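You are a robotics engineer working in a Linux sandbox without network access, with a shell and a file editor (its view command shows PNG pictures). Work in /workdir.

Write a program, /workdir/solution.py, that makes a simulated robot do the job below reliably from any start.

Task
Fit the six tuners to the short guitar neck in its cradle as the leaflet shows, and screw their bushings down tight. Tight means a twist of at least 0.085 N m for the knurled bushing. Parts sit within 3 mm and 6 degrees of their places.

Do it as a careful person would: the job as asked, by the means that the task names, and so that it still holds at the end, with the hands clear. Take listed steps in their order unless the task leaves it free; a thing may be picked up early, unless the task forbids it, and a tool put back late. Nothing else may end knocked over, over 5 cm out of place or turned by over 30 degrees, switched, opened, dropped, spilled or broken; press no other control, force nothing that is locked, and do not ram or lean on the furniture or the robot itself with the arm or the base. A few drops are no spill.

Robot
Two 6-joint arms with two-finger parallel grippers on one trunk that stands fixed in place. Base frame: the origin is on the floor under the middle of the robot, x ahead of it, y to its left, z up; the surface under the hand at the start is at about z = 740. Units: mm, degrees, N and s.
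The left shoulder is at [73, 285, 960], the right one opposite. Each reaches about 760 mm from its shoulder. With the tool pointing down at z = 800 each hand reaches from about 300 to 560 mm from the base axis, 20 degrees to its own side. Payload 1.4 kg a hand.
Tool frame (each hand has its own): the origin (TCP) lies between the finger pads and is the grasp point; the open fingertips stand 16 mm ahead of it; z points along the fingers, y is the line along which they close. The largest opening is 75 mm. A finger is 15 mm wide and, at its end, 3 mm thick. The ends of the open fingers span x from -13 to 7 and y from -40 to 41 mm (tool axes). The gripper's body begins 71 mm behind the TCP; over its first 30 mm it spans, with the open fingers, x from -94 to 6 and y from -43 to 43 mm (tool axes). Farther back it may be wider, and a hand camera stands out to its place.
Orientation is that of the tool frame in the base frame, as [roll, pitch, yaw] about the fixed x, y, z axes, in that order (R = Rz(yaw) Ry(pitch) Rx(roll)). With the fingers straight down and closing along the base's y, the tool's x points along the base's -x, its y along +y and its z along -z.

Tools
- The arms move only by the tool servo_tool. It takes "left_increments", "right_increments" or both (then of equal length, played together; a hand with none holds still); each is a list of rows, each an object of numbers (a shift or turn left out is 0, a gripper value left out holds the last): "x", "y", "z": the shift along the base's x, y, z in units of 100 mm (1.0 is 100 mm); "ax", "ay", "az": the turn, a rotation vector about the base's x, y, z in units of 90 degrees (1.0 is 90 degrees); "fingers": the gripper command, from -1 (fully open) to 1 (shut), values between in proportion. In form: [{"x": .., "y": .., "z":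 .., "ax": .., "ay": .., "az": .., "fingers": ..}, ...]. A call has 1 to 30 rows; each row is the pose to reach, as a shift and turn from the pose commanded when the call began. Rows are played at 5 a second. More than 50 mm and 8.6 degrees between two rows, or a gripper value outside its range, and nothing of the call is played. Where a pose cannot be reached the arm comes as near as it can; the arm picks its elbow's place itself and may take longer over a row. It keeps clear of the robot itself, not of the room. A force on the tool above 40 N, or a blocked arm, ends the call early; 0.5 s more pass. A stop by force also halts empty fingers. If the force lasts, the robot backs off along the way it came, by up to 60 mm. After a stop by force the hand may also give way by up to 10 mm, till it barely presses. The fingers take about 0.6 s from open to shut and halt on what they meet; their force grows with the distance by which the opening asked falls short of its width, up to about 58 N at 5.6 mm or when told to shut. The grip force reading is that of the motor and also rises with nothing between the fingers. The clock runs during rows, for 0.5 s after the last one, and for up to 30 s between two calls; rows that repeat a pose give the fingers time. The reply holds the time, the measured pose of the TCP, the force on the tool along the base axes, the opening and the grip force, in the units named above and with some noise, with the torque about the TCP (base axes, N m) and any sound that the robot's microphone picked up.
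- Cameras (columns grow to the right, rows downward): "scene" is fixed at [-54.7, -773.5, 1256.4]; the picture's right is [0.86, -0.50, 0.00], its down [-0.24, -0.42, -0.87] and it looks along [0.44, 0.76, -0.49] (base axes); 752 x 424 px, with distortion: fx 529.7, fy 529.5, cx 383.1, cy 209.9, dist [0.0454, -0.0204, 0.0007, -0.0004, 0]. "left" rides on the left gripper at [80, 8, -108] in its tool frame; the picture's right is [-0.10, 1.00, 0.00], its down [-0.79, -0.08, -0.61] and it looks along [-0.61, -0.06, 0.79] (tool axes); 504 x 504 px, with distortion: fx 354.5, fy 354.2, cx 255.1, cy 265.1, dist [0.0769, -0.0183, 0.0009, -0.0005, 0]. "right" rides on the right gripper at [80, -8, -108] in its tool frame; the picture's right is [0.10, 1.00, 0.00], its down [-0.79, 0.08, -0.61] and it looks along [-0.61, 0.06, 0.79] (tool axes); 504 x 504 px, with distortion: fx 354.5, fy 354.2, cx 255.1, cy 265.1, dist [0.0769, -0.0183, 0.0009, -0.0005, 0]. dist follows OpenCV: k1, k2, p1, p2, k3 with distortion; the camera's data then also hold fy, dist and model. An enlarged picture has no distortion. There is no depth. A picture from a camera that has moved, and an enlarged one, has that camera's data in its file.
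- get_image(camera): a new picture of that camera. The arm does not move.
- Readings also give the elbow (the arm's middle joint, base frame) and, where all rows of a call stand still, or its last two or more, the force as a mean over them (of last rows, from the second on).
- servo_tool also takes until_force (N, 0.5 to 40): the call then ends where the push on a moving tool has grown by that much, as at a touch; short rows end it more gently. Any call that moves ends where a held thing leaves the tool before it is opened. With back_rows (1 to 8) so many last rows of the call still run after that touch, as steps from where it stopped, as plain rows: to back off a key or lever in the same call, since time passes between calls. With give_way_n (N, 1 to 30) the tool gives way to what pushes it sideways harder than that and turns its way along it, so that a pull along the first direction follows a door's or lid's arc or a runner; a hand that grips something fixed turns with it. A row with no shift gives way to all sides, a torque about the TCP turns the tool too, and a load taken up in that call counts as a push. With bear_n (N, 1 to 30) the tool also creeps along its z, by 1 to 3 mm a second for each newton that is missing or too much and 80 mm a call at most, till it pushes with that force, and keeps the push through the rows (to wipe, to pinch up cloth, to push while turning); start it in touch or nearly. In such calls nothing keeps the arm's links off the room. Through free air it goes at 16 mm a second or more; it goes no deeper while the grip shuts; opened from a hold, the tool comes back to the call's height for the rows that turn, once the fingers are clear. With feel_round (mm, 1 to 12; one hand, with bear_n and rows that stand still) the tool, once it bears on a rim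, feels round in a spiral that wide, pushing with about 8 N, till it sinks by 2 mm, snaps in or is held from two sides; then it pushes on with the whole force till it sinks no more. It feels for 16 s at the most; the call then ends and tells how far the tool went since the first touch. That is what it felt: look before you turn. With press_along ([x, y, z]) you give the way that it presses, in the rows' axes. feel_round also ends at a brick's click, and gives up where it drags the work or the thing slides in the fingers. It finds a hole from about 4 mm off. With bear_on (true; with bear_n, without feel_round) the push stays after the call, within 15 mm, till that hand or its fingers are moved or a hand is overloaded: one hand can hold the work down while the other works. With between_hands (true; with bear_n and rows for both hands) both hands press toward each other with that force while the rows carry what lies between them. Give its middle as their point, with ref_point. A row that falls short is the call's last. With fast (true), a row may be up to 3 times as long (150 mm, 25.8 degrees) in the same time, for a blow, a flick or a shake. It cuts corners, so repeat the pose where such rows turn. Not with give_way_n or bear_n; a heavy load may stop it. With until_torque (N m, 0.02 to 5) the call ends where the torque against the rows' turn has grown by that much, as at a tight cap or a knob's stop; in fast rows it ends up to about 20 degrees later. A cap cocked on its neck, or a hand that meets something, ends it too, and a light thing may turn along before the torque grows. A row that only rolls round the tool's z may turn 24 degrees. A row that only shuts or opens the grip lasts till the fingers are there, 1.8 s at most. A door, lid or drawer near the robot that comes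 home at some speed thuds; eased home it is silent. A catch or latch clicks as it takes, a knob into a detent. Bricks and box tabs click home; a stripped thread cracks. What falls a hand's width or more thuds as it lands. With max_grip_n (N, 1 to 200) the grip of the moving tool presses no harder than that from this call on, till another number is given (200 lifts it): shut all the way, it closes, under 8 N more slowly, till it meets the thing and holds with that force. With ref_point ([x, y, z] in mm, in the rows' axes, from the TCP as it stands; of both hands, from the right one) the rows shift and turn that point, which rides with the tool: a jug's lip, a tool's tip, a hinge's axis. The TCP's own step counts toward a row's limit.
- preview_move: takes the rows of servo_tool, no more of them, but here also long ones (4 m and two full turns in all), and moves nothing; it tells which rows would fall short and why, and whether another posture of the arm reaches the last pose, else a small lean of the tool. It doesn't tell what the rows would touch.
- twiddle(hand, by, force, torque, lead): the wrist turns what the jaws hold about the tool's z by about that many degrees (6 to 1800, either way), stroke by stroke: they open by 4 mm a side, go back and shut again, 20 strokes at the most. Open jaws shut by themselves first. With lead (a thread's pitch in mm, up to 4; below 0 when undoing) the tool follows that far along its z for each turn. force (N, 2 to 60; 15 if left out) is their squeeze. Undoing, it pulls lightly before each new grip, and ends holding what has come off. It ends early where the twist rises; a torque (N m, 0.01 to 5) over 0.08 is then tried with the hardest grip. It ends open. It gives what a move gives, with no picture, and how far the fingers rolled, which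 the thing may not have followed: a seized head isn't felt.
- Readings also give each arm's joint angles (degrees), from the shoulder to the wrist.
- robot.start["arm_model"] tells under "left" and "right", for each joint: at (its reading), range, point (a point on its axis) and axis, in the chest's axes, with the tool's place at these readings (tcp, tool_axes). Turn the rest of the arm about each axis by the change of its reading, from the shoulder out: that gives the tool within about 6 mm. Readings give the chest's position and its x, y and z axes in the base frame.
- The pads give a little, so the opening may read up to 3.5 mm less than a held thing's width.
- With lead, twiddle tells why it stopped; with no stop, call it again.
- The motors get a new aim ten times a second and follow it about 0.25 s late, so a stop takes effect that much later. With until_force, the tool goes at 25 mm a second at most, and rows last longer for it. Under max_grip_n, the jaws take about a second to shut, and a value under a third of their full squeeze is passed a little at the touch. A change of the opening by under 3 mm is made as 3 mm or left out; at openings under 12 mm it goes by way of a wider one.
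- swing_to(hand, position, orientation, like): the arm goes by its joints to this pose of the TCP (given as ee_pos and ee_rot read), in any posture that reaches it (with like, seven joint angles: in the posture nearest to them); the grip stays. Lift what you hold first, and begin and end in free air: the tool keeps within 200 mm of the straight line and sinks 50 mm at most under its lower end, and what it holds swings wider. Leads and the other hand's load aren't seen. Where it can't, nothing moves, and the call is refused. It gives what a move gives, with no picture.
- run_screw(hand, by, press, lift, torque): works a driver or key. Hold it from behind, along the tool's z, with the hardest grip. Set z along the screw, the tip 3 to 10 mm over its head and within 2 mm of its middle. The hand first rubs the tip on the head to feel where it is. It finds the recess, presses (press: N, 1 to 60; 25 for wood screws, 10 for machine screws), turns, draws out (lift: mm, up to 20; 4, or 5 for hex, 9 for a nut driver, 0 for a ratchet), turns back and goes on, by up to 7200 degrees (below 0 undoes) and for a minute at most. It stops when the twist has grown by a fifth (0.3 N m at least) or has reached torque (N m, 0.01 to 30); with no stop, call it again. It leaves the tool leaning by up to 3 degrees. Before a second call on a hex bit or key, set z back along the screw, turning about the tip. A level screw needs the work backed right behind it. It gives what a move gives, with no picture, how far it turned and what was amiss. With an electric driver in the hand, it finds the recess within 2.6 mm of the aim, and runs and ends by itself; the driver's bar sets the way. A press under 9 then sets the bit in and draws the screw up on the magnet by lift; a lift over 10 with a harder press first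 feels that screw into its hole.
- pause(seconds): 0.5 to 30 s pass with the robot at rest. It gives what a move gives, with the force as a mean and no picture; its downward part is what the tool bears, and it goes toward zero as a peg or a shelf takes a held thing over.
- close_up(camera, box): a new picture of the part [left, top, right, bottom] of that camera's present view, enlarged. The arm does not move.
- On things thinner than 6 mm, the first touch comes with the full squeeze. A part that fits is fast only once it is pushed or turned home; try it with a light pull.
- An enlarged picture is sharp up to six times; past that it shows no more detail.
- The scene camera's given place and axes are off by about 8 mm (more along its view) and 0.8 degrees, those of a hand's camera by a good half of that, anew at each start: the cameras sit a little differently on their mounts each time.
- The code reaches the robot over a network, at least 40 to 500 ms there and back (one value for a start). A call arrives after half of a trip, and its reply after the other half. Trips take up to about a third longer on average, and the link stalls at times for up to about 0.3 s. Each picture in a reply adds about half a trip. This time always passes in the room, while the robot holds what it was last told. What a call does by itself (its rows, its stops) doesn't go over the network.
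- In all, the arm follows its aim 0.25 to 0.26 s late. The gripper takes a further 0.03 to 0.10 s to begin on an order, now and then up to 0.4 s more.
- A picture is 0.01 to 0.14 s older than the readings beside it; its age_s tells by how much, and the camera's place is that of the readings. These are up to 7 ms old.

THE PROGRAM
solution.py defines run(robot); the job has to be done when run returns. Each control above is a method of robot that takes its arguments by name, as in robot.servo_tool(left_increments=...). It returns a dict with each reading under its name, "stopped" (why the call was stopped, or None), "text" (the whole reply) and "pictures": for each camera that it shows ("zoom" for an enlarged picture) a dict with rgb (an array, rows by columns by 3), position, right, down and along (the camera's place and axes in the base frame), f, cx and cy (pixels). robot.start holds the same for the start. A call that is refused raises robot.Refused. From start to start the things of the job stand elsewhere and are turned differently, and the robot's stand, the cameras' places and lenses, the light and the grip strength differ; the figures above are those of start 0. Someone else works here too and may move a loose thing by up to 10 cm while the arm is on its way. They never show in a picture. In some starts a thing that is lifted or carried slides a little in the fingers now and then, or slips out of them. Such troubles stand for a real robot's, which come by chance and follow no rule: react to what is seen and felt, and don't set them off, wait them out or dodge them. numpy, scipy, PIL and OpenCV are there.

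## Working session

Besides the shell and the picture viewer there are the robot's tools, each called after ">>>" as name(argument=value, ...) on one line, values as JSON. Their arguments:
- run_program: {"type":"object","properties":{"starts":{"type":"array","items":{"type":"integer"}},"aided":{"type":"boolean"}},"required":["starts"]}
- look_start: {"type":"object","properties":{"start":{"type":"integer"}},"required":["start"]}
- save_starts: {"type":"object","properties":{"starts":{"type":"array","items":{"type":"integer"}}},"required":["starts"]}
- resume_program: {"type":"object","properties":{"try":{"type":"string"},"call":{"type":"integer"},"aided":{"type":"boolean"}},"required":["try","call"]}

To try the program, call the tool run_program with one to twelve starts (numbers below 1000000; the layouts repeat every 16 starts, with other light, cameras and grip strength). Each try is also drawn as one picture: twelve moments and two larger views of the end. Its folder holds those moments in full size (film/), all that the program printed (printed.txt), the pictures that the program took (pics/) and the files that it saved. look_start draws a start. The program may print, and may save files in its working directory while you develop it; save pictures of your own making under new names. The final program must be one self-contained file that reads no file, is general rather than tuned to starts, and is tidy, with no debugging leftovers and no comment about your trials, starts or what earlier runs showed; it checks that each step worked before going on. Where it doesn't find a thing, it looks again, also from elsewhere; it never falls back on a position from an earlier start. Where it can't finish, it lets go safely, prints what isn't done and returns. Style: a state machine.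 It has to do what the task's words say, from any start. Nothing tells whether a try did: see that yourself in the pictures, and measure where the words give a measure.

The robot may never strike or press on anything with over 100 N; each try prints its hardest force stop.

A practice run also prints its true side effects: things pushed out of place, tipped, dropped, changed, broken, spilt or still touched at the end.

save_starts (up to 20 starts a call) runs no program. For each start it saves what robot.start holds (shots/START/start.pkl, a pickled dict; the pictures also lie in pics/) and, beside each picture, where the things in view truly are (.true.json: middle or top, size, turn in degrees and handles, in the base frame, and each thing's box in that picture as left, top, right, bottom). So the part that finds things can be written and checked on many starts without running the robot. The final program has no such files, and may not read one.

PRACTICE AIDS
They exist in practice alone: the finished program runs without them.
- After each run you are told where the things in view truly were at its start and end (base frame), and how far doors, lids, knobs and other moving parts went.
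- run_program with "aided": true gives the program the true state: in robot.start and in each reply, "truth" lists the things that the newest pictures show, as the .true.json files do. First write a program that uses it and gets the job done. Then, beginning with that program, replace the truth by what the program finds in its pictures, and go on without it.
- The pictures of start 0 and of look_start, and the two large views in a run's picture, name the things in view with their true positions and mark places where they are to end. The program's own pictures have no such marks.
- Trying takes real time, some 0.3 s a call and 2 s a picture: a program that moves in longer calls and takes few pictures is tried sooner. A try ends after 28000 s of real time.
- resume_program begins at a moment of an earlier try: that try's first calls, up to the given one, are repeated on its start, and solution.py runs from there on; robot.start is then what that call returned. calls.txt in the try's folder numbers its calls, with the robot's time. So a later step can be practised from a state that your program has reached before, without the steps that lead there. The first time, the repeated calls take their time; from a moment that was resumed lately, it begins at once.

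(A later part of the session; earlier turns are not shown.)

```bash
cd /workdir; cat src/6_finding.py src/7_scene.py
```

```text
# ---------------------------------------------------------------- finding things

CELL = 4
CHART = np.stack(np.meshgrid(np.arange(100, 900, CELL), np.arange(-700, 700, CELL), indexing="ij"), -1)


def tint(view, mix):
    """A mix of each pixel's logarithmic colours, with the camera's own colour cast taken out."""
    here, usual = [np.log(cv2.blur(rgb, (3, 3)) + 8.0) @ mix for rgb in (view.rgb, view.arm.lens["rgb"])]
    return here - np.percentile(usual, 40)


def warmth(view):
    return tint(view, [1, 0, -1])


def blue(view):
    return warmth(view) < -0.22


def wooden(view):
    return warmth(view) > 0.25


def rosewood(view):
    return tint(view, [1, -2, 1]) > 0.065


def pale(view):
    return (view.image[..., 2] > 1.1 * np.median(np.r_[0, view.image[..., 2][view.open()]])) & (warmth(view) < 0.35)


def chart(views, z, feature):
    """A level plane from above: 1 where the views show the feature, -1 where they don't, 0 where unseen."""
    total, count = np.zeros((2, *CHART.shape[:2]), np.float32)
    for view in views:
        pixels = view.project(np.dstack([CHART, np.full(CHART.shape[:2], z)])).astype(np.float32)
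        layers = np.dstack([np.ones(view.rgb.shape[:2]), feature(view)]) * view.open()[..., None]
        seen, found = np.moveaxis(cv2.remap(np.float32(layers), pixels, None, cv2.INTER_LINEAR), -1, 0)
        total, count = total + 2 * found - seen, count + seen
    return total / np.maximum(count, 1)


def match(views, z, patches, yaws=range(0, 360, 3)):
    """The level pose at which patches, given as (feature, weight, low corner, high corner), suit the views best."""
    reach = int(max(length(box(low, high)).max() for _, _, low, high in patches) / CELL) + 1
    charts = {feature: chart(views, z, feature) for feature, *_ in patches}
    best = (-np.inf, None)
    for yaw in yaws:
        score = 0
        for feature, plane in charts.items():
            kernel = np.zeros((2 * reach + 1, 2 * reach + 1), np.float32)
            for _, weight, low, high in [patch for patch in patches if patch[0] is feature]:
                corners = box(low, high)[[0, 1, 3, 2]] @ about(Z, yaw)[:2, :2].T / CELL + reach
                cv2.fillConvexPoly(kernel, np.int32(16 * corners[:, ::-1]), weight, shift=4)
            score = score + cv2.filter2D(plane, -1, kernel, borderType=cv2.BORDER_CONSTANT)
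        if score.max() > best[0]:
            best = score.max(), pose([*CHART.reshape(-1, 2)[score.argmax()], z], about(Z, yaw))
    return best[1]


CRADLE_PATCHES = [(blue, -1, (-56, -76), (56, 76)), (blue, 2, (-41, -62), (41, 62))]


def find_cradle(view, spread):
    """Finds the cradle by its block; it reaches from there toward the robot's left."""
    rough = match([view], BLOCK_TOP - 4, CRADLE_PATCHES, range(-90, 90, 3))
    rough = search(CRADLE, spin(raised(rough, 4), range(-6, 7, 2)), [view], grid(12, 1.5), 1.5)[0]
    return fit(CRADLE, rough, [view], spread, (6, 4, 3, 2, 1.5, 1, 1, 0.5, 0.5))


NECK_PATCHES = [(rosewood, -0.5, (-45, 0), (45, 530)), (rosewood, 1, (-22, 84), (22, 512)),
                (wooden, -1, (-50, -92), (50, 60)), (wooden, 1, (-36, -76), (36, 70))]
BOARD_PATCHES = [(wooden, -1, (-145, -80), (145, 80)), (wooden, 1, (-125, -60), (125, 60))]
LEAFLET_PATCHES = [(pale, -1, (-30, -240), (20, 240)), (pale, 1, (0, -210), (30, 210))]
LEVEL = (10, 10, 0.2, 0.05, 0.05, 3)


def find_large(shape, patches, z, views):
    """Finds the neck, the board or the leaflet."""
    rough = search(shape, spin(match(views, z, patches), np.arange(-2, 2.1, 0.5)), views, grid(10, 2), 2.5)[0]
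    return fit(shape, rough, views, LEVEL, (6, 4, 4, 3, 3, 2))


def spots(view, least):
    """Pixels at which something small differs from all that lies round it, the palest first."""
    scale = max(view.scale(view.at_height(view.centre, TABLE)), 0.7)
    image = cv2.resize(view.image, None, fx=1 / scale, fy=1 / scale, interpolation=cv2.INTER_AREA)
    free = cv2.resize(np.float32(view.open(1.5)), image.shape[1::-1])
    rows, columns = free.shape
    padded = np.pad(image, ((21, 21), (21, 21), (0, 0)), constant_values=99)
    ring = [padded[i:i + rows, j:j + columns] for i, j in np.int32(lathe((20, 0), sides=32)[:, :2] + 21.5)]
    novelty = np.partition([length(image - other) for other in ring], 1, axis=0)[1]
    strength = cv2.GaussianBlur(np.minimum(novelty, 3) * free, (0, 0), 4)
    peaks = np.argwhere((strength > least) & (strength == cv2.dilate(strength, np.ones((13, 13)))))
    peaks = sorted(peaks, key=lambda peak: -(strength * image[..., 2])[tuple(peak)])
    return [(peak[::-1] + 0.5) * scale - 0.5 for peak in peaks]


SURE = 0.84
TILTS = np.array([about(about(Z, yaw) @ X, lean) for lean in (11, 22) for yaw in range(0, 360, 30)])


def anchored(kind, points, rotations):
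    return pose(points, rotations) @ pose(-kind.anchor)


def resting(kind, rotations, level):
    """Heights of the anchor, where the part lies on a level with the given rotations."""
    return level + ((kind.anchor - kind.shape.corners) @ rotations[:, 2].T).max(0)


def best_fit(shape, poses, view, reach, spread=(4, 4, 4, 5, 5, 5), tries=3):
    """The best fit that starts from one of the poses, shifted across the view."""
    starts = search(shape, poses, [view], grid(reach, 1, view.camera[:3, :2].T), 0.9)[:tries]
    return max([fit(shape, T, [view], spread, (2, 1.5, 1, 0.7, 0.5)) for T in starts], key=lambda found: found.support)


def crispness(T, view):
    """How crisp a ring the view shows where a bushing at pose T has the mouth of its bore; not a number if that is hidden."""
    index, pixels, normal, _ = view.edges(BORE, T)
    if len(index) < 8:
        return np.nan
    scale = view.scale(T[:3, 3])
    ring, across = pixels[:, None] + scale * grid(0.5, 0.1, np.eye(2)), max(0.2 * scale, 1) * normal[:, None]
    return np.log(length(view.sample(ring + across) - view.sample(ring - across)) + 0.1).mean(0).max()


def upended(shape, T, view, expected=0 * Z):
    """Whether a bushing that seems to have pose T is the other way up.

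    From above, its outline doesn't tell; from straight above nothing does, and then the axis expected of it holds."""
    doubt = 0.35 if T[:3, 2] @ expected > -0.7 else -0.35
    from_above = abs(unit(view.eye - T[:3, 3]) @ T[:3, 2]) > 0.6
    return shape is BUSHING and from_above and crispness(T @ END_OVER_END, view) > crispness(T, view) + doubt


def identify(kind, view, pixel, level, expected=0 * Z):
    """The pose in which a part of this kind best explains the spot at a pixel."""

    def lying(rotations, level=level):
        points = np.array([view.at_height(pixel, z) for z in resting(kind, rotations, level)])
        return best_fit(kind.shape, anchored(kind, points, rotations), view, 7)

    fits = []
    for rotations in kind.rests:
        fits.append(lying(rotations))
        if len(fits) == 1 and 0.3 < fits[0].support < SURE:
            fits += [lying(TILTS @ fits[0].pose[:3, :3], z) for z in {level, TABLE}]
        found = max(fits, key=lambda found: found.support)
        if found.support > kind.proof + 0.1:
            break
    if upended(kind.shape, found.pose, view, expected):
        return found._replace(pose=lying((found.pose @ END_OVER_END)[None, :3, :3]).pose)
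    return found


def sight_cradle(arm, cradle, first):
    """What a new picture of the block tells for calibration."""
    if first:
        view = arm.look()
        found = find_cradle(view, (15, 15, 15, 6, 6, 6))
    else:
        view = arm.look(cradle.position, 190)
        rough = search(CRADLE, [cradle.pose], [view], grid(21, 1.5), 1.5)[0]
        found = fit(CRADLE, rough, [view], (10, 10, 10, 4, 4, 4), (4, 3, 2, 1, 1, 0.5, 0.5))
    return [sighting(view, found, True)] if found.support > 0.4 else []


def sight_fingers(arm):
    view = arm.look(arm.tool()[:3, 3], max(arm.width + 40, 70))
    view.screens, shape = [], gripper(arm.width)
    rough = search(shape, [view.tool], [view], grid(9, 0.75, view.camera[:3, :2].T), 0.75)[0]
    found = fit(shape, rough, [view], (6, 6, 6, 1, 1, 1), (3, 2, 1, 1, 0.5, 0.5))
    return [sighting(view, found, False)] if found.support > 0.3 else []
# ---------------------------------------------------------------- what is where

ON_TABLE = (3, 3, 0.05, 0.01, 0.01, 0.3)


def flat_on(T, z):
    return pose([*T[:2, 3], z], about(Z, bearing(T[:3, 0])))


class Part(Thing):
    """A tuner or a bushing; place is its index in PLACES once it is fitted."""

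    def __init__(self, kind, T):
        super().__init__(kind.shape, T)
        self.kind, self.place, self.mishaps, self.misjudged = kind, None, 0, 0
        self.turned, self.tight = 0, False

    @property
    def anchor(self):
        return apply(self.pose, self.kind.anchor)

    @property
    def middle(self):
        return apply(self.pose, (self.shape.corners.min(0) + self.shape.corners.max(0)) / 2)


class Scene:
    """What the cameras have shown so far."""

    def __init__(self):
        self.trunk, self.bounds = Thing(TRUNK, np.eye(4)), Thing(UNSEEN, np.eye(4))
        self.cradle = self.neck = self.board = self.leaflet = None
        self.parts, self.dismissed = [], []
        self.seen = np.zeros(CHART.shape[:2], bool)

    def things(self, *but):
        known = [self.trunk, self.cradle, self.neck, self.board, self.leaflet, *self.parts]
        return [thing for thing in known if thing is not None and thing not in but]

    def forget(self, thing):
        self.parts = [part for part in self.parts if part is not thing]
        if thing is self.neck:
            self.neck = None

    def relief(self, *but):
        return Relief([self.bounds, *self.things(self.trunk, *but)])

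    def loose(self, kind=None):
        return [part for part in self.parts if part.place is None and kind in (None, part.kind)]

    def fitted(self, kind):
        return {part.place: part for part in self.parts if part.place is not None and part.kind is kind}

    def strays(self):
        """The loose parts that lie on the block or on the headstock over it."""
        return [part for part in self.loose() if part.middle[2] > BLOCK_TOP and length(part.middle - self.cradle.position) < 90]

    def missing(self, kind):
        return len(PLACES) - len(self.loose(kind)) - len(self.fitted(kind))

    def pocket(self, place):
        """The pose of a tuner in its pocket."""
        return self.cradle.pose @ pose(PLACES[place] - POCKET_DEPTH * Z, about(Z, bearing(PLACES[place] * X)))

    def place_at(self, point):
        """The place that lies nearest to a point."""
        return int(length(apply(self.cradle.pose, PLACES) - point).argmin())

    def neck_error(self):
        """The shift and turn by which the neck lies off its seat."""
        return gap(NECK_SEAT, inv(self.cradle.pose) @ self.neck.pose)

    def onto(self, view, *subjects):
        """The view of the subjects, past everything else."""
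        return view.past(self.things(self.board, *subjects))

    def level(self, view, pixel):
        """The height of what a part lies on that shows at a pixel."""
        levels = np.arange(BLOCK_TOP + 40, TABLE - 0.1, -0.2)
        points = view.at_height(np.tile(pixel, (len(levels), 1)), levels[:, None] + 7)
        ground = Relief(self.things(self.trunk, self.leaflet, *self.parts)).under(points[:, None] + grid(4, 4)).min(1)
        return levels[np.argmax(ground >= levels - 0.1)]

    def track(self, thing, view, spread, reach=0, least=0.35):
        """Follows a thing to where the view shows it; tells whether it does."""
        view = self.onto(view, thing)
        found = (best_fit(thing.shape, [thing.pose], view, reach, spread) if reach
                 else fit(thing.shape, thing.pose, [view], spread, (4, 3, 2, 1, 0.7, 0.5)))
        if found.support > least:
            thing.pose = found.pose
        return found.support > least

    def in_sight(self, thing, view):
        """How many of a thing's edge samples lie in plain view."""
        return len(self.onto(view, thing).edges(thing.shape, thing.pose)[0])

    def examine(self, arm, point, level):
        """Enlarges a spot, and notes the part that it turns out to be."""
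        view = self.onto(arm.look(point, 100))
        for kind in (BUSHINGS, TUNERS):
            found = identify(kind, view, view.project(point), level)
            hidden = view.shows(apply(found.pose, kind.shape.corners)).mean() < 0.6
            if found.support > kind.proof + 0.22 * hidden:
                part, place = Part(kind, found.pose), self.place_at(found.pose[:3, 3])
                if kind is BUSHINGS and self.on_post(part, place):
                    part.place = place
                self.parts = [other for other in self.parts if length(other.anchor - part.anchor) > 11] + [part]
                return
        self.dismissed.append(point)

    def take_stock(self, arm, keen=False):
        """Brings the loose parts up to date with what the arm's camera shows; if keen, also on cradle and neck."""
        view = arm.look()
        for part in self.loose():
            if self.onto(view, part).shows(part.middle + grid(14, 7), 0).mean() > 0.9 or self.in_sight(part, view) > 100:
                if not self.track(part, view, (4, 4, 2, 0.3, 0.3, 2), 13, part.kind.proof - 0.15):
                    self.forget(part)
        for pixel in spots(self.onto(view, self.cradle, self.neck) if keen else self.onto(view), 1.3 if keen else 1.5):
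            level = self.level(view, pixel)
            point = view.at_height(pixel, level + 7)
            doubts = sum(length(point - other) < 9 for other in self.dismissed)
            plain = self.onto(view, self.cradle, self.neck).shows(point + grid(4, 4), 2).all()
            near = length(point - view.eye) < 450 and angle(view.eye - point, Z) < 62
            if plain and near and doubts < 2 and self.within(point):
                self.examine(arm, point, level)
        shown = chart([view.past(self.things(self.board, *self.parts))], TABLE + 7, lambda _: np.ones(view.size)) > 0.9
        near = length(CHART - view.eye[:2]) < 1.1 * (view.eye[2] - TABLE)
        self.seen |= near & (cv2.erode(np.uint8(shown), disc(2)) > 0)
        return view

    def within(self, points):
        local = (points[..., :2] - self.cradle.position[:2]) @ self.cradle.pose[:2, :2]
        return ((local > WORK_AREA[0]) & (local < WORK_AREA[1])).all(-1)

    def unseen(self, focus):
        """The middle of the patch that is most worth looking at near a focus, or None if all is seen."""
        ground = (self.relief().under(CHART, 10) < TABLE + 20) & (CHART[..., 0] > 150)
        share = cv2.GaussianBlur(np.float32(ground & self.within(CHART) & ~self.seen), (0, 0), 40 / CELL)
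        worth = np.where((share > 0.2) & ground & ~self.seen, share * np.exp(-length(CHART - focus[:2]) / 130), 0)
        if worth.max() > 0:
            point = CHART.reshape(-1, 2)[worth.argmax()]
            self.seen |= length(CHART - point) < 40
            return np.r_[point, TABLE]

    def sight(self, part, arm):
        """Measures a loose part from close by; tells whether it is there."""
        view = self.onto(arm.look(part.middle, 1.2 * np.ptp(part.shape.corners, axis=0).max() + 30), part)
        pixel = view.project(part.anchor)
        found = best_fit(part.shape, [part.pose], view, 5)
        mistaken = upended(part.shape, found.pose, view)
        if mistaken or found.support < SURE:
            anew = identify(part.kind, view, pixel, self.level(view, pixel), part.pose[:3, 2] * (not mistaken))
            found = anew if mistaken or anew.support > max(found.support, part.kind.proof) else found
        if found.support > part.kind.proof - 0.1:
            part.pose = found.pose
        return found.support > part.kind.proof - 0.1

    # ---- the large things

    def find_large_things(self, views):
        views = [view.past([self.trunk, self.cradle]) for view in views]
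        if self.neck is None:
            fits = [find_large(NECK, NECK_PATCHES, z, views) for z in (TABLE + HEAD_THICKNESS, BLOCK_TOP + NECK_SEAT[2, 3])]
            found = max(fits, key=lambda found: found.support)
            askew = fit(NECK, found.pose, views, (9, 9, 9, 2, 5, 2), (9, 6, 4, 3, 2))
            found = askew if askew.support > found.support + 0.12 else found
            self.neck = Thing(NECK, found.pose) if found.support > 0.38 else None
        if self.board is None:
            found = find_large(BOARD, BOARD_PATCHES, TABLE + BOARD_THICKNESS, views)
            T = max(spin(found.pose, (0, 180)), key=lambda T: support(PEGS, T, views, grid(2, 0.5), 0.7).max())
            self.board = Thing(BOARD, T) if found.support > 0.45 else None
        if self.leaflet is None:
            found = find_large(LEAFLET, LEAFLET_PATCHES, TABLE, views)
            if found.support > 0.4:
                self.leaflet, self.bounds = Thing(LEAFLET, found.pose), Thing(NEIGHBOURS, self.cradle.pose)

    def track_large_things(self, view):
        """Follows the board and the loose neck; tells whether they are still there, and forgets them if not."""
        if self.board and self.in_sight(self.board, view) > 40 and not self.track(self.board, view, ON_TABLE, least=0.3):
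            self.board = None
            return False
        if not self.neck_over_block() and self.in_sight(self.neck, view) > 40 and not self.track(self.neck, view, ON_TABLE):
            self.neck = None
        return self.neck is not None

    def track_fretboard(self, view):
        """Follows the lying neck by its sides; tells whether these and its frets are about where they were."""
        if not self.track(self.neck, view, (6, 2, 1, 0.1, 0.3, 0.5)):
            return False
        along = [self.neck.pose[:3, 1]]
        shifts = grid(112, 8, along)
        scores = np.array([support(FRETS, T, [view], grid(4, 0.5, along), 0.6).max() for T in shifted(self.neck.pose, shifts)])
        return scores[length(shifts) < 36].max() > scores.max() - 0.2

    def track_neck(self, view):
        """Follows the neck while it is carried, and may have turned in the fingers."""
        if self.track(self.neck, view, (4, 4, 4, 1.5, 3, 1.5), least=0.6):
            return True
        middle = pose([0, NECK_MIDDLE, 0])
        tips = pose(rotation=turn(grid((8, 10), (2, 5), (X, Y))))
        view = self.onto(view, self.neck)
        rough = search(NECK, self.neck.pose @ middle @ tips @ inv(middle), [view], grid(16, 2), 2)[:3]
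        found = max([fit(NECK, T, [view], (6, 6, 6, 2, 4, 2), (5, 4, 3, 2, 1, 0.7, 0.5)) for T in rough],
                    key=lambda found: found.support)
        if found.support > 0.45:
            self.neck.pose = found.pose
        return found.support > 0.45

    def local(self, thing, view):
        """The move that takes the cradle or the neck from where it is noted to where this view shows it."""
        views = [self.onto(view, thing)]
        starts = thing.pose, search(thing.shape, [thing.pose], views, grid(6, 1), 0.7)[0]
        found = max([fit(thing.shape, T, views, (3, 3, 1, 0.3, 0.3, 0.5), (2, 1, 0.7, 0.5), thing.pose) for T in starts],
                    key=lambda found: found.support)
        move = found.pose @ inv(thing.pose)
        witnesses = (support(TUNER, move @ tuner.pose, [self.onto(view, tuner, self.cradle)], grid(1, 0.5), 0.5).max()
                     for tuner in self.fitted(TUNERS).values())
        if found.support < 0.2 and max(witnesses, default=0) < 0.7:
            raise Trouble("the cradle or the neck is not where it was")
        return move

    def neck_over_block(self):
        return self.neck is not None and length(self.neck_error()[:2]) < 70

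    def neck_is_seated(self):
        """Whether the neck lies level, at the height at which it rests on the tuners and in the saddle."""
        _, _, height, pitch, roll, _ = np.abs(self.neck_error())
        return height < 2 and pitch < 1.1 and roll < 1.8

    def track_cradle(self, view):
        """Follows the cradle, or the neck where that lies on it; tells whether the view shows it."""
        if self.neck.position[2] > BLOCK_TOP:
            if not self.track_neck(view):
                return False
            if self.fitted(BUSHINGS) or self.neck_is_seated():
                self.neck.pose = flat_on(self.neck.pose, BLOCK_TOP + NECK_SEAT[2, 3])
                self.track(self.neck, view, ON_TABLE)
            T = self.neck.pose @ inv(NECK_SEAT) if self.neck_is_seated() else self.cradle.pose
        else:
            view, spread = self.onto(view, self.cradle), (10, 10, 1, 0.3, 0.3, 3)
            fits = fit(CRADLE, self.cradle.pose, [view], spread, (3, 2, 1, 0.7, 0.5)), find_cradle(view, spread)
            found = max(fits, key=lambda found: found.support)
            if found.support < 0.33:
                return False
            T = found.pose
        if (strides(gap(self.cradle.pose, T)) > (2.5, 1)).any():
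            self.cradle.pose = flat_on(T, BLOCK_TOP)
        return True

    # ---- fitted parts

    def goal(self, kind, place):
        """The pose at which a held part is let go into its place."""
        return raised(self.pocket(place), 4) if kind is TUNERS else self.neck.pose @ pose(PLACES[place] + 7 * Z)

    def on_post(self, bushing, place):
        return tilt(bushing.pose) < 15 and length(apply(self.cradle.pose @ NECK_SEAT, PLACES[place]) - bushing.position) < 7

    def post_top(self, place, view):
        tuner = self.fitted(TUNERS)[place]
        move = self.local(self.neck, view)
        T = move @ self.neck.pose @ pose(PLACES[place] - (NECK_SEAT[2, 3] + POCKET_DEPTH) * Z)
        found = fit(POST, T, [self.onto(view, tuner)], (0.5, 0.5, 0.05, 0.01, 0.01, 0.01), (1, 0.7, 0.5, 0.4))
        return apply(found.pose if found.support > 0.4 else T, POST_TOP * Z)

    def check_tuner(self, part, view):
        """Tells whether a tuner sits in its pocket; if not, it counts as loose or as lost."""
        ground, tolerance = (self.neck, 3) if self.neck_over_block() else (self.cradle, 1.8)
        move, pocket = self.local(ground, view), self.pocket(part.place)
        part.pose = move @ pocket
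        seen = self.track(part, view, (2, 2, 1, 3, 3, 3), 3, 0.4)
        error = gap(move @ pocket, part.pose)
        part.pose = inv(move) @ part.pose
        if seen and length(error[:3]) < tolerance and length(error[3:]) < 6.5:
            return True
        part.place = None
        if not seen:
            self.forget(part)
        return False

    def check_bushing(self, part, view):
        """How high a bushing's head stands over the headstock; None if it isn't on its post, and then it counts as lost."""
        hole, fits = self.neck.pose @ pose(PLACES[part.place]), {}
        views = [self.onto(view, part, self.fitted(TUNERS).get(part.place))]
        for height in (1, 3, 5, 7):
            rough = search(mounted(height), [hole], views, grid(4, 0.5))[0]
            fits[height] = fit(mounted(height), rough, views, (2, 2, 0.2, 1, 1, 0.01), (0.7, 0.5, 0.4))
        height = max(fits, key=lambda height: fits[height].support)
        if fits[height].support < 0.68:
            self.forget(part)
            return None
        part.pose = raised(fits[height].pose, height - STEM)
        return height
```

```bash
cd /workdir; cat src/8_planning.py src/4b_kinds.py
```

```text
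# ---------------------------------------------------------------- choosing grasps

HOVER, LAST_LOOK, LIFT, DRAW = 55, 18, 75, 60
RELAY, DROPS = 7, (0, 3, 6)
STROKE_STEP = 5

Choice = namedtuple("Choice", "cost thing arm grip tool")


def backed(tools, distance, slant=2):
    """Tool poses drawn back the way they come: up, along the fingers and off the trunk, between the fingers' flats."""
    off_trunk = np.multiply.outer(np.clip((215 - tools[..., 0, 3]) / 50, 0, 0.9), X)
    closing, way = tools[..., :3, 1], unit(Z - slant * tools[..., :3, 2])
    way = np.where(off_trunk > 0, np.maximum(way, off_trunk), way)
    return shifted(tools, distance * unit(way - closing * (closing * way).sum(-1, keepdims=True)))


def reachable(arm, tools):
    """Whether the fingers point down well enough and the joints stay within their ranges."""
    good = (tools[..., 2, 2] < -0.45) & (np.abs(tools[..., 2, 1]) < 0.6)
    if good.any():
        q = inverse(arm.side, tools[good])
        good[good] = ((q > JOINT_LOW) & (q < JOINT_HIGH)).all(-1)
    return good


def reach_cost(arm, tools):
    """What it costs to bring the joints to each tool pose; infinite where they can't get there."""
    margin = np.minimum(arm.margin(tools), arm.margin(raised(tools, HOVER)))
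    elbow = arm.joints(tools)[..., 2]
    return np.where(margin > 1, np.maximum(8 - margin, 0) / 4 + np.maximum(55 - elbow, 0) / 10, np.inf)


def room_cost(arm, tools, grip_, relief, thinning=1):
    """What it costs to have the hand this close to other things; infinite where it would touch them."""
    body = hand_skin(grip_.width + 1, grip_.opening)[::thinning]
    least, ample = [arm.room(relief, tools, body, margin) for margin in (2, 5)]
    for height in (20, HOVER):
        least = np.minimum(least, arm.room(relief, backed(tools, height), body[::3], 2))
    return np.where(least > 1.5, np.clip(3 - ample, 0, 6) / 2, np.inf)


def effort(arm, tools, grip_, relief):
    """The cost of each tool pose, from a rough outline of the hand."""
    cost, good = np.full(tools.shape[:-2], np.inf), reachable(arm, tools)
    if good.any():
        cost[good] = reach_cost(arm, tools[good]) + room_cost(arm, tools[good], grip_, relief, 11)
    return cost


def cheapest(arm, tools, costs, grip_, relief, watched=None, bound=np.inf):
    """The best of many tool poses over which the camera sees a watched point, and its cost.

    The cost is infinite if none of them costs less than the bound."""
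    tools, costs = tools.reshape(-1, 4, 4), costs.ravel()
    order = np.argsort(costs)[:(costs < bound).sum()]
    order, best = order[reachable(arm, tools[order])], (np.inf, np.eye(4))
    for batch in np.split(order, range(150, len(order), 150)):
        batch = batch[costs[batch] < bound]
        if len(batch) == 0:
            break
        total = costs[batch] + reach_cost(arm, tools[batch]) + arm.journey(tools[batch]) / 4
        if watched is not None:
            for height, surcharge in ((HOVER, np.inf), (LAST_LOOK, 2)):
                cameras = backed(tools[batch], height) @ arm.mount()
                askew = angle(watched - cameras[:, :3, 3], cameras[:, :3, 2]) > 30
                total[askew | relief.hides(watched, cameras[:, :3, 3], 5)] += surcharge
        hopeful = total + room_cost(arm, tools[batch], grip_, relief, 11) < bound
        if hopeful.any():
            total = total[hopeful] + room_cost(arm, tools[batch[hopeful]], grip_, relief)
            if total.min() < bound:
                bound, best = total.min(), (total.min(), tools[batch[hopeful][total.argmin()]])
    return best


def clearings(scene, arms, count=5):
    """Free places on the table, spread out, at which a part can be laid down."""
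    relief = scene.relief()
    room = cv2.distanceTransform(np.uint8(relief.widened(0) < TABLE + 1), cv2.DIST_L2, 5)
    points = apply(scene.cradle.pose, grid((400, 400), 10) + (TABLE - BLOCK_TOP) * Z)
    room = room[tuple(relief.cells(points).T)]
    distance = np.min([np.abs(length((points - ARM_BASE[arm.side])[:, :2]) - 400) for arm in arms], 0)
    merit = np.minimum(room, 110) - np.maximum(distance - 60, 0) / 2
    merit[(room < 45) | (points[:, 0] < max(scene.cradle.position[0] - 120, 260))] = -np.inf
    chosen = []
    while len(chosen) < count and merit.max() > -np.inf:
        chosen.append(points[merit.argmax()])
        merit[length(points - chosen[-1]) < 110] = -np.inf
    return np.reshape(chosen, (-1, 3))


def sunken(part, relief):
    """How far a part seems to reach into what it lies on; the hand is then as much higher than it seems."""
    corners = apply(part.pose, part.shape.corners)
    return np.clip((relief.under(corners[:, None] + grid(5, 5)).min(1) - corners[:, 2]).max(), 0, 3)


def can_fit(grip_, grasps, leeway):
    """Whether a part can be fitted that is held with these tool poses, given in its own frame."""
    up = grasps[..., 2, :3]
    lean = np.degrees(np.arctan2(-up[..., :1], -up[..., 2:]))
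    return (np.abs(lean - grip_.fitting).min(-1, initial=90) < leeway) & (np.abs(up[..., 1]) < 0.26)


class Route:
    """The cheapest ways to get a part to one of its goals, laying it down and taking it anew where need be."""

    def __init__(self, kind, goals, scene, arms):
        self.kind, self.goals, self.scene, self.arms = kind, goals, scene, arms
        self.options = [(arm, grip_) for arm in arms for grip_ in kind.grips]
        self.spins = pose(rotation=kind.likenesses[0][kind.likenesses[1] == 0])
        self.relief = scene.relief(*scene.strays(), *(scene.fitted(TUNERS).values() if kind is BUSHINGS else ()))
        self.onward = [self.fitting(arm, grip_) for arm, grip_ in self.options]
        self.stages, self.values = np.zeros((0, 4, 4)), np.zeros(0)

    def fitting(self, arm, grip_):
        """What it costs to fit the part, for each direction of a grip."""
        costs, serves = np.full(len(grip_.tools), np.inf), can_fit(grip_, grip_.tools[:, 0], 1)
        tools = grip_.tools[serves, 0]
        poses = self.goals[:, None] @ self.spins
        costs[serves] = 1.5 * effort(arm, poses[:, :, None] @ tools, grip_, self.relief).min((0, 1))
        return costs + angle(grip_.tools[:, 0, :3, 2], -Z) / 15

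    def add_stages(self):
        """Takes in the ways that lead over poses on the table."""
        places, direct = clearings(self.scene, self.arms), self.onward
        rest, tip, surcharge = map(np.array, zip(*self.kind.laydowns))
        rotations = (about(Z, np.arange(0, 360, 30)) @ (turn(tip) @ turn(rest))[:, None]).reshape(-1, 3, 3)
        points = places[:, None] * [1, 1, 0] + np.outer(resting(self.kind, rotations, TABLE), Z)
        points = points + rotations @ (self.kind.anchor - self.kind.shape.corners.mean(0)) * [1, 1, 0]
        stages = anchored(self.kind, points, rotations).reshape(len(places), len(rest), -1, 4, 4)
        costs = [effort(arm, stages[..., None, None, :, :] @ grip_.shallow, grip_, self.relief).min(-1)
                 for arm, grip_ in self.options]
        settled = [np.argmin(length(rest - way) + length(tip)) for way in rest]
        for _ in range(4):
            values = np.min([(cost + grip_.costs.min(1) + onward).min(-1)
                             for cost, (_, grip_), onward in zip(costs, self.options, self.onward)], 0)
            values = values[:, settled] + surcharge[:, None] + RELAY
            self.onward = [np.minimum(ending, (cost + values[..., None]).min((0, 1, 2), initial=np.inf))
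                           for cost, ending in zip(costs, direct)]
        self.stages = np.vstack([raised(stages, drop).reshape(-1, 4, 4) for drop in DROPS])
        self.values = np.add.outer(DROPS, values).ravel()

    def pick(self, part, like=None, bound=np.inf):
        """The best way to take a part, keeping to an earlier choice as far as that is still good."""
        turns, surcharge = self.kind.likenesses
        relief, choices = self.scene.relief(part), []
        sunk = sunken(part, relief)
        poses = anchored(self.kind, part.anchor + sunk * Z, part.pose[:3, :3] @ turns)
        for (arm, grip_), onward in zip(self.options, self.onward):
            way, direction = np.nonzero(reachable(arm, poses[:, None] @ grip_.tools[:, 0]) & (onward < bound))
            tools = poses[way, None] @ grip_.tools[direction]
            costs = (surcharge[way] + onward[direction])[:, None] + grip_.costs[direction] + 2 * part.mishaps
            if like is not None:
                likeness = (tools[..., :3, :3] * like.tool[:3, :3]).sum((-1, -2))
                costs = costs + 3 * ((likeness < 2.96) | (arm is not like.arm) | (grip_ is not like.grip))
            cost, tool = cheapest(arm, tools, costs, grip_, relief, part.anchor, bound)
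            choices.append(Choice(cost, part, arm, grip_, raised(tool, -sunk)))
            bound = min(bound, cost)
        return min(choices, key=lambda choice: choice.cost)

    def easiest(self, parts):
        """The best way to take any of the parts, by way of the table if there is no good straight one."""
        choice = self.pick(parts[0])
        for part in parts[1:]:
            choice = min(choice, self.pick(part, bound=choice.cost), key=lambda choice: choice.cost)
        if choice.cost < RELAY + 3 or len(self.stages):
            return choice
        self.add_stages()
        return self.easiest(parts) if len(self.stages) else choice

    def destination(self, hold):
        """Where to take the held part: its pose at a goal or on the table."""
        grasp = inv(hold.offset)
        tools = np.vstack([self.goals, self.stages])[:, None] @ self.spins @ grasp
        costs = np.r_[np.full(len(self.goals), 0 if can_fit(hold.grip, grasp, 7) else np.inf), self.values]
        cost, tool = cheapest(hold.arm, tools, costs.repeat(len(self.spins)), hold.grip, self.scene.relief(hold.thing))
        if cost == np.inf and not len(self.stages):
            self.add_stages()
            if len(self.stages):
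                return self.destination(hold)
        if cost == np.inf:
            raise Trouble(f"the {self.kind.name} can't be brought on as it lies in the fingers")
        return tool @ hold.offset


def neck_choice(arm, scene, goal):
    """The best way to take the neck for laying it down at a goal."""
    tools, relief = scene.neck.pose @ NECK_GRIP.tools, scene.relief(scene.neck)
    costs = NECK_GRIP.costs + effort(arm, goal @ NECK_GRIP.tools, NECK_GRIP, relief)
    cost, tool = cheapest(arm, tools, np.where(arm.margin(raised(tools, LIFT)) > 1, costs, np.inf), NECK_GRIP, relief)
    return Choice(cost, scene.neck, arm, NECK_GRIP, tool)


def drawing(part, arms, relief):
    """The best way to lay the flat of a shut finger over a part's far edge, so as to draw the part nearer."""
    top, choices = np.r_[part.middle[:2], apply(part.pose, part.shape.corners)[:, 2].max()], []
    for arm in arms:
        yaws = bearing(top - ARM_BASE[arm.side]) + np.arange(-30, 31, 15)
        yaw, lean, side, past = combinations(yaws, range(50, 70, 2), (-90, 90), (11, 5))
        tools = pose(top + past[:, None] * (about(Z, yaw) @ X) + Z, hand(yaw, lean) @ about(Z, side)) @ pose(-TIP * Z)
        cost = 11 - past + reach_cost(arm, tools)
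        for way in (0, DRAW / 2, DRAW):
            cost += room_cost(arm, drawn(tools, way, 2 - sunken(part, relief)), SHUT, relief)
        choices.append(Choice(cost.min(), part, arm, SHUT, tools[cost.argmin()]))
    return min(choices, key=lambda choice: choice.cost)


def drawn(tools, distance, depth=5):
    """Tool poses pressed down a little and drawn back level."""
    return shifted(tools, -distance * unit(tools[..., :3, 2] * [1, 1, 0]) - depth * Z)


def strokes(arms, foot, relief):
    """The arm and the tool poses, in clockwise order, for the longest screwing stroke about a point."""
    best = (-np.inf, None, None)
    for arm in arms:
        yaws = bearing(foot - ARM_BASE[arm.side]) + np.arange(130, -131, -STROKE_STEP)
        for lean in (0, 5, 10, 15, 20, 25):
            corner = pose(rotation=hand(0, lean)) @ pose([-lean / 6, 0, -TIP])
            tools = pose(foot, about(Z, yaws)) @ corner
            usable = (arm.margin(tools) > 4) & (arm.joints(tools)[:, 2] > 42)
            usable &= arm.room(relief, tools, hand_skin(14, 25), 2) > 0.5
            runs = np.split(np.arange(len(yaws)), np.flatnonzero(np.diff(usable)) + 1)
            run = max(runs, key=lambda run: usable[run].sum())
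            merit = 5 * usable[run].sum() - 2 * lean - 3 * np.maximum(60 - arm.joints(tools[run])[:, 2], 0).max()
            if usable[run].sum() > 12 and merit > best[0]:
                best = merit, arm, tools[run]
    if best[1] is None:
        raise Trouble("neither arm can turn a bushing at its post")
    return best[1:]


# A family of grasps: tool poses in the part's frame, by direction and by seat, and their costs; the poses with the
# shallowest seats; the leans with which the part can be fitted; the width that the jaws read on it
# and the opening with which they come and go.
Grip = namedtuple("Grip", "tools costs shallow fitting width opening")

# A kind of part: the point by which it is spotted, the edge support that proves it, the ways in which it may lie,
# its grips, the turns (with costs) that leave it much the same to the fingers, and (rest, tilt, cost) for laying it down.
Kind = namedtuple("Kind", "name shape anchor proof rests grips likenesses laydowns")


def grip(centre, width, opening, yaws, leans, seats, rolls=(0,), fitting=()):
    """Grasps round a centre; a seat is how far the fingertips reach past it, how far they lie aside of it, and a cost."""
    yaw, lean, roll = combinations(yaws, leans, rolls)
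    depth, aside, cost = np.transpose(seats)
    tools = pose(centre, hand(yaw, lean, roll))[:, None] @ pose(np.c_[aside, 0 * aside, depth - TIP])
    return Grip(tools, np.abs(roll)[:, None] / 5 + cost, tools[:, depth == depth.min()], fitting, width, opening)


def head_grip():
    """Grasps on a bushing's head; they cost the more, the nearer its flank comes to the edges of the pads."""
    seats = [(depth, aside, abs(aside) / 5) for depth in (0.5, 2, 3.5, 5.5) for aside in (0, 2.5, -2.5)]
    grasps = grip(HEAD, 13, 25, (0,), range(-180, 180, 5), seats, fitting=range(-15, 11))
    x, _, z = np.moveaxis(apply(inv(grasps.tools), HEAD + np.outer((0, 3, -3), Z)), -1, 0)
    bite = np.min([TIP - z, 5.2 - x, 6.8 + x], axis=0)
    insecurity = np.where(bite.max(-1) < 1.5, np.inf, 24 / (bite[..., 0] + bite.max(-1) + 1) - 2)
    return grasps._replace(costs=grasps.costs + insecurity)


def rests(*tips, yaws=range(0, 360, 10)):
    return np.vstack([about(Z, yaws) @ turn(tip) for tip in tips])


TUNERS = Kind(
    "tuner", TUNER, BUTTON, 0.58, [rests(0 * X), rests(90 * X, -90 * X), rests(-90 * Y, 135 * Y)],
    [grip((2, 0, 9), 17, 28, (0, 180), range(-180, 180, 5), [(2, 0, 0), (0.5, 0, 0.75)], fitting=range(-25, 26)),
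     grip((0, 0, 28), 5, 18, range(0, 360, 30), range(-90, 91, 5), [(4, 0, 1.5), (2.5, 0, 2.5)])],
    (np.eye(3)[None], np.zeros(1)),
    [(0 * X, 0 * X, 0), (0 * X, 20 * Y, 4), (0 * X, 40 * Y, 8), (0 * X, 20 * X, 6), (0 * X, -20 * X, 6),
     (90 * X, 0 * X, 2), (-90 * X, 0 * X, 2)])

SPINS = range(0, 360, 15)
ASKEW = np.array([0, 10, -10, 20, -20, 35, -35, 50, -50, 70, -70, 90, -90])
BUSHINGS = Kind(
    "bushing", BUSHING, HEAD, 0.75, [rests(0 * X, 180 * X, yaws=[0]), rests(90 * X, 59 * X, yaws=SPINS)], [head_grip()],
    (rests(*np.outer(ASKEW, X), yaws=SPINS), np.interp(abs(ASKEW), (0, 20, 35, 50, 90), (0, 7, 34, 36, 30)).repeat(len(SPINS))),
    [(rest * Y, tip * Y, cost) for rest, tip, cost in (
        (0, 0, 0), (0, 8, 2), (0, -8, 2), (0, 16, 6), (0, -16, 6), (90, 0, 0), (90, 15, 1), (-90, 0, 0), (-90, -15, 1),
        (180, 0, 0))])

SHUT = grip(0 * Z, 0, 1, (0,), (0,), [(0, 0, 0)])
NECK_GRIP = grip((0, NECK_MIDDLE + 10, -3), 47, 66, (-90, 90), (-10, 0, 10),
                 [(depth, aside, (5 - depth) / 2 + abs(aside) / 6) for depth in (5, 0, -4) for aside in (0, -25, 25)],
                 range(-35, 36, 5))
```

```bash
cd /workdir; sed -n 1,330p src/9_job.py
```

```text
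# ---------------------------------------------------------------- the job

class State(Enum):
    """Each state is carried out by the Job's method of the same name, which returns the next one."""
    CALIBRATE = "calibrate"
    SURVEY = "survey"
    DECIDE = "decide"
    SEARCH = "search"
    FETCH = "fetch"
    DRAW_NEAR = "draw_near"
    CARRY = "carry"
    SEAT_TUNER = "seat_tuner"
    LAY_NECK = "lay_neck"
    LIFT_NECK_OFF = "lift_neck_off"
    SET_BUSHING = "set_bushing"
    SCREW = "screw"
    INSPECT = "inspect"
    RECOVER = "recover"
    FINISH = "finish"


# A thing in the fingers; offset is its pose in the tool's frame.
Hold = namedtuple("Hold", "arm thing grip offset")

FIRST_LOOKS = [pose([320, y, 980], hand(yaw, 8)) for y, yaw in ((30, -15), (180, 0), (-60, -30))]
OVERVIEW = [(60, -190), (170, -60), (170, 100), (170, 280)]
TWIST, THREAD = 0.1, 6 * 360
MOST_TROUBLES, MOST_STEPS, MOST_SEARCHES, MOST_DRAWS = 25, 400, 3, 8


class Job:
    def __init__(self, robot):
        self.robot = robot
        self.arms = self.left, self.right = Arm("left", robot), Arm("right", robot)
        self.scene = Scene()
        self.out = set(self.arms)
        self.hold = self.route = self.place = self.goal = self.neck_home = None
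        self.focus, self.searches, self.eyes = None, 0, []
        self.calibrated = self.neck_seated = self.inspected = False
        self.troubles = self.draws = 0

    def run(self, state=State.CALIBRATE):
        for _ in range(MOST_STEPS):
            if state is State.FINISH or self.troubles > MOST_TROUBLES:
                break
            try:
                state = getattr(self, state.value)()
            except Exception as trouble:
                print(f"Trouble in {state.name}: {trouble}")
                self.troubles += 1
                state = State.RECOVER
        self.finish()

    # ---- getting about

    def obstacles(self):
        return self.scene.relief(*([self.hold.thing] if self.hold else []))

    def park(self, arm):
        side = np.sign(ARM_BASE[arm.side][1])
        arm.travel(pose([230, 495 * side, 990], hand(45 * side)), self.obstacles())
        self.out.discard(arm)

    def go(self, arm, T, opening=None, beside=None):
        """Brings a tool to a pose, with the other arm parked unless it is to stay beside."""
        for other in self.out - {arm, beside}:
            self.park(other)
        self.out.add(arm)
        arm.travel(T, self.obstacles(), opening)

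    def face(self, point, distance, unlike=()):
        """Brings one of the cameras to where it sees a point; returns its arm, or None if neither can."""
        relief = self.obstacles()
        options = [(arm.vantage(point, distance, relief, unlike), arm) for arm in self.arms]
        (cost, T), arm = min(options, key=lambda option: option[0][0] + 1.5 * (option[1] not in self.out))
        if cost < np.inf:
            self.go(arm, T, OPEN)
            return arm

    # ---- finding out what is where

    def calibrate(self):
        scene = self.scene
        for arm in self.arms:
            arm.errors[:] = 0
            arm.take_charge()
        for T in FIRST_LOOKS:
            self.go(self.left, T, OPEN)
            found = find_cradle(self.left.look(), (15, 15, 15, 6, 6, 6))
            if found.support > 0.4:
                break
        else:
            raise Trouble("the cradle is not to be seen")
        scene.cradle = Thing(CRADLE, flat_on(found.pose, BLOCK_TOP))
        scene.bounds = Thing(UNSURVEYED, scene.cradle.pose)
        sightings = []
        for arm in self.arms:
            for count, T in enumerate(calibration_tour(arm, scene.cradle.position, self.obstacles(), 12)):
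                self.go(arm, T, {1: 45, 2: 16}.get(count, OPEN))
                sightings += sight_cradle(arm, scene.cradle, count == 0) + (sight_fingers(arm) if count < 3 else [])
                misfits = calibrate(sightings, scene.cradle) if sightings else []
            if sum(misfit < 8 for misfit, seen in zip(misfits, sightings) if seen.arm is arm) < 9:
                raise Trouble(f"the {arm.side} arm's pictures of the cradle don't agree")
        self.calibrated, self.focus = True, scene.cradle.position + [60, -180, 0]
        return State.SURVEY

    def survey(self):
        scene, views = self.scene, []
        for _ in range(3):
            unlike = [view.eye for view in views]
            for x, y in OVERVIEW:
                arm = self.face(apply(scene.cradle.pose, [x, y, TABLE - BLOCK_TOP]), 400, unlike)
                views += [arm.look()] if arm else []
            scene.find_large_things(views)
            if scene.neck and scene.board and scene.leaflet:
                break
        if scene.neck is None:
            raise Trouble("the neck is not to be seen")
        if self.neck_home is None:
            self.neck_home = scene.neck.pose
        return State.DECIDE

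    def decide(self):
        scene = self.scene
        if scene.neck is None:
            return State.SURVEY
        if len(scene.fitted(TUNERS)) < len(PLACES) and scene.neck_over_block():
            return State.FINISH if scene.fitted(BUSHINGS) else State.LIFT_NECK_OFF
        if max(scene.missing(TUNERS), scene.missing(BUSHINGS)) > 0 and self.searches < MOST_SEARCHES:
            return State.SEARCH
        if len(scene.fitted(TUNERS)) < len(PLACES):
            return State.FETCH if scene.loose(TUNERS) and self.draws < MOST_DRAWS else State.FINISH
        if not self.neck_seated:
            return State.LAY_NECK if self.inspected else State.INSPECT
        if len(scene.fitted(BUSHINGS)) < len(PLACES) and scene.loose(BUSHINGS) and self.draws < MOST_DRAWS:
            return State.FETCH
        if not all(part.tight for part in scene.fitted(BUSHINGS).values()):
            return State.SCREW
        return State.FINISH if self.inspected else State.INSPECT

    def look_for(self, point, searches=0):
        """Starts a new search round a point."""
        self.focus, self.searches = point, searches
        self.scene.seen[:], self.scene.dismissed = False, []

    def search(self):
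        point = self.scene.unseen(self.focus)
        if point is None:
            self.look_for(self.focus, self.searches + 1)
            return State.DECIDE
        unlike = [eye for eye, aim in self.eyes if length(aim - point) < 100] if self.searches else []
        arm = self.face(point, 320 - 40 * self.searches, unlike)
        if arm:
            keen = self.searches > 0 or self.troubles > 0 and length(point - self.focus) < 150
            self.eyes.append((self.scene.take_stock(arm, keen).eye, point))
        return State.DECIDE

    # ---- taking and carrying

    def fetch(self):
        scene = self.scene
        kind = BUSHINGS if self.neck_seated else TUNERS
        goals = np.array([scene.goal(kind, place) for place in range(len(PLACES)) if place not in scene.fitted(kind)])
        self.route = Route(kind, goals, scene, self.arms)
        choice = self.route.easiest([part for part in scene.strays() if part.kind is kind] or scene.loose(kind))
        if choice.cost == np.inf:
            return State.DRAW_NEAR
        part = choice.thing
        for _ in range(3):
            self.go(choice.arm, backed(choice.tool, HOVER), choice.grip.opening)
            if not scene.track_large_things(scene.take_stock(choice.arm)):
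                self.look_for(part.position)
                return State.SURVEY
            if part not in scene.parts or not scene.sight(part, choice.arm):
                scene.forget(part)
                self.look_for(part.position)
                return State.DECIDE
            earlier, choice = choice, self.route.pick(part, choice)
            if choice.cost == np.inf or choice.cost > earlier.cost + RELAY and part.misjudged < 3:
                part.misjudged += 1
                return State.DECIDE
            same = choice.arm is earlier.arm and choice.grip is earlier.grip
            if same and (strides(gap(earlier.tool, choice.tool)) < (12, 12)).all():
                break
        else:
            self.go(choice.arm, backed(choice.tool, HOVER), choice.grip.opening)
        self.take(choice, 75)
        return State.CARRY

    def draw_near(self):
        """Draws a part that the fingers can't get round over the table, with the flat of one of them."""
        scene = self.scene
        part = min(scene.loose(self.route.kind), key=lambda part: part.mishaps)
        part.mishaps, self.draws = part.mishaps + 1, self.draws + 1
        cost, _, arm, _, tool = drawing(part, self.arms, scene.relief(part))
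        if cost == np.inf:
            raise Trouble(f"there is no way to take a {part.kind.name}")
        offset = tool[:3, 3] - part.middle
        self.go(arm, raised(tool, HOVER), SHUT.opening)
        if scene.sight(part, arm):
            arm.line(pose(part.middle + offset + 12 * Z, tool[:3, :3]), stride=10, hold=3)
            scene.track(part, arm.look(part.middle, 75), (3, 3, 1, 1, 1, 1))
            tool = pose(part.middle + offset, tool[:3, :3])
            arm.line(drawn(tool, 0), stride=3, hold=2, free=False)
            arm.line(drawn(tool, DRAW), stride=3, free=False)
            arm.line(raised(drawn(tool, DRAW), HOVER), stride=8)
        scene.forget(part)
        self.look_for(arm.tool()[:3, 3])
        return State.DECIDE

    def take(self, choice, size):
        """From above a thing: goes down with an eye on it, grips and lifts."""
        _, thing, arm, grip_, tool = choice
        grasp = inv(thing.pose) @ tool

        def aim():
            view = arm.look(apply(thing.pose @ grasp, TIP * Z), size)
            if self.scene.track(thing, view, (3, 3, 1, 1, 1, 1)) and upended(thing.shape, thing.pose, view):
                self.scene.sight(thing, arm)
                raise Trouble("the bushing stands the other way up")
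            return thing.pose @ grasp

        arm.line(backed(tool, LAST_LOOK), hold=2)
        tool = aim()
        arm.line(backed(tool, 6), stride=8, hold=2)
        arm.creep(tool, gain=0.3, hold=2)
        tool = aim()
        if length(gap(arm.tool(), tool)[:3]) > 1.5 and arm.tool()[2, 3] < tool[2, 3] + 5:
            arm.creep(tool, hold=2)
        if arm.tool()[2, 3] > tool[2, 3] + 3:
            raise Trouble("the fingers met something on their way down")
        arm.grip(0)
        if abs(arm.width - grip_.width) > 2 + grip_.width / 10:
            raise Trouble(f"the jaws closed on {arm.width:.0f} mm instead of {grip_.width}")
        offset = inv(arm.tool()) @ thing.pose
        centring = (inv(grasp) - offset)[1, 3] * Y
        self.hold = Hold(arm, thing, grip_, shifted(offset, centring / 2))
        arm.load = apply(self.hold.offset, thing.shape.corners)
        arm.line(raised(tool, 10), stride=5, hold=0)
        arm.line(raised(tool, LIFT) if thing is self.scene.neck else raised(backed(tool, HOVER, 0), 10), hold=2)

    def study_hold(self, view, depth=0.3):
        """Measures how the part lies in the fingers; depth is how unsure its distance from the camera is."""
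        arm, part, _, offset = self.hold
        part.pose = view.tool @ offset
        view = self.scene.onto(view, part)
        sight = unit(part.middle - view.eye)
        axes = np.transpose([np.cross(view.tool[:3, 1], sight), view.tool[:3, 1], sight])
        found = fit(part.shape, part.pose, [view], (2, 1, depth, 2, 5, 2), (2, 1.5, 1, 0.7, 0.5), axes=axes)
        if found.support < part.kind.proof or length(gap(part.pose, found.pose)[:3]) > 2.5:
            turns = [about(Y, np.arange(-42, 43, 6)), about(unit(np.cross(offset[:3, 2], Y)), np.arange(-70, 71, 14))]
            centre = pose(TIP * Z / 2)
            turned = best_fit(part.shape, view.tool @ centre @ pose(rotation=np.vstack(turns)) @ inv(centre) @ offset, view, 8)
            found = turned if turned.support > found.support + 0.1 else found
        if found.support < part.kind.proof - 0.15:
            raise Trouble(f"the {part.kind.name} is not to be made out in the fingers")
        part.pose = found.pose @ END_OVER_END if upended(part.shape, found.pose, view) else found.pose
        if part.kind is BUSHINGS:
            part.pose = spin(part.pose, bearing(view.tool[:3, 1] @ part.pose[:3, :3]) - 90)
        self.hold = self.hold._replace(offset=inv(view.tool) @ part.pose)
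        arm.load = apply(self.hold.offset, part.shape.corners)

    def carry(self):
        arm, part, _, offset = self.hold
        part.pose = arm.tool() @ offset
        self.study_hold(arm.look(part.middle, 70), 3)
        T = self.route.destination(self.hold)
        fitting = T[2, 3] > BLOCK_TOP - POCKET_DEPTH
        self.go(arm, raised(T, 35 if fitting else HOVER) @ inv(self.hold.offset))
        if fitting:
            self.place, self.goal = self.scene.place_at(T[:3, 3]), T
            return State.SET_BUSHING if part.kind is BUSHINGS else State.SEAT_TUNER
        part.pose = arm.tool() @ self.hold.offset
        self.study_hold(arm.look(part.middle, 70))
        self.lay_down(T)
        if not self.scene.sight(part, arm):
            self.scene.forget(part)
            self.look_for(part.position)
        return State.DECIDE

    def lay_down(self, T):
        arm, tool = self.hold.arm, T @ inv(self.hold.offset)
        arm.line(raised(tool, 8), stride=12)
        arm.creep(raised(tool, -0.5), hold=2)
        self.let_go()

    def let_go(self):
        """Opens the fingers and draws them clear."""
        arm, thing, grip_, offset = self.hold
        tool = arm.tool()
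        thing.pose, self.hold, arm.load = tool @ offset, None, np.zeros((0, 3))
        arm.grip(grip_.opening)
        arm.line(backed(tool, 12), stride=6, hold=0)
        arm.line(backed(tool, 45), hold=2)

    # ---- fitting

    def enter(self, find_mouth, overtravel):
        """Brings the held part into an opening; returns its pose at the opening's mouth.

        find_mouth gives that pose from a view, and the view's size; where the part lands on the rim,
        the touch tells how far it is from the camera, and the next try goes a little to one side."""
        arm, part, _, planned = self.hold
        felt = planned

        def aim():
            self.hold, part.pose = self.hold._replace(offset=felt), arm.tool() @ felt
            view = arm.look((part.middle + self.goal[:3, 3]) / 2, 125 if part.kind is TUNERS else 100)
            self.study_hold(view)
            if (strides(gap(planned, self.hold.offset)) > (5, 8)).any():
                raise Trouble(f"the {part.kind.name} has slid in the fingers")
            return find_mouth(view), view.eye

        mouth, eye = aim()
        arm.line(raised(mouth, 13) @ inv(self.hold.offset), hold=2)
        for aside in (0, 0, 0, 0.7, -0.7, 0, 1.3, -1.3, 0, 0.7, -0.7, 2, -2):
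            mouth, eye = aim()
            arm.line(raised(mouth, 5) @ inv(self.hold.offset), stride=4, hold=2)
            mouth, eye = aim()
            mouth = shifted(mouth, aside * unit((mouth[:3, 3] - eye) * [1, 1, 0]))
            arm.creep(raised(mouth, 2) @ inv(self.hold.offset))
            unloaded = arm.force[2]
            if all(self.sink(mouth, depth, unloaded) for depth in overtravel):
                return mouth
            mouth, eye = aim()
            sight = unit(part.position - eye)
            correction = np.clip((mouth[2, 3] - part.position[2]) / sight[2], -1.5, 1.5) * sight
            felt = shifted(felt, correction @ arm.tool()[:3, :3])
            arm.line(raised(mouth, 13) @ inv(self.hold.offset), stride=8)
        raise Trouble(f"the {part.kind.name} won't go into its place")
```

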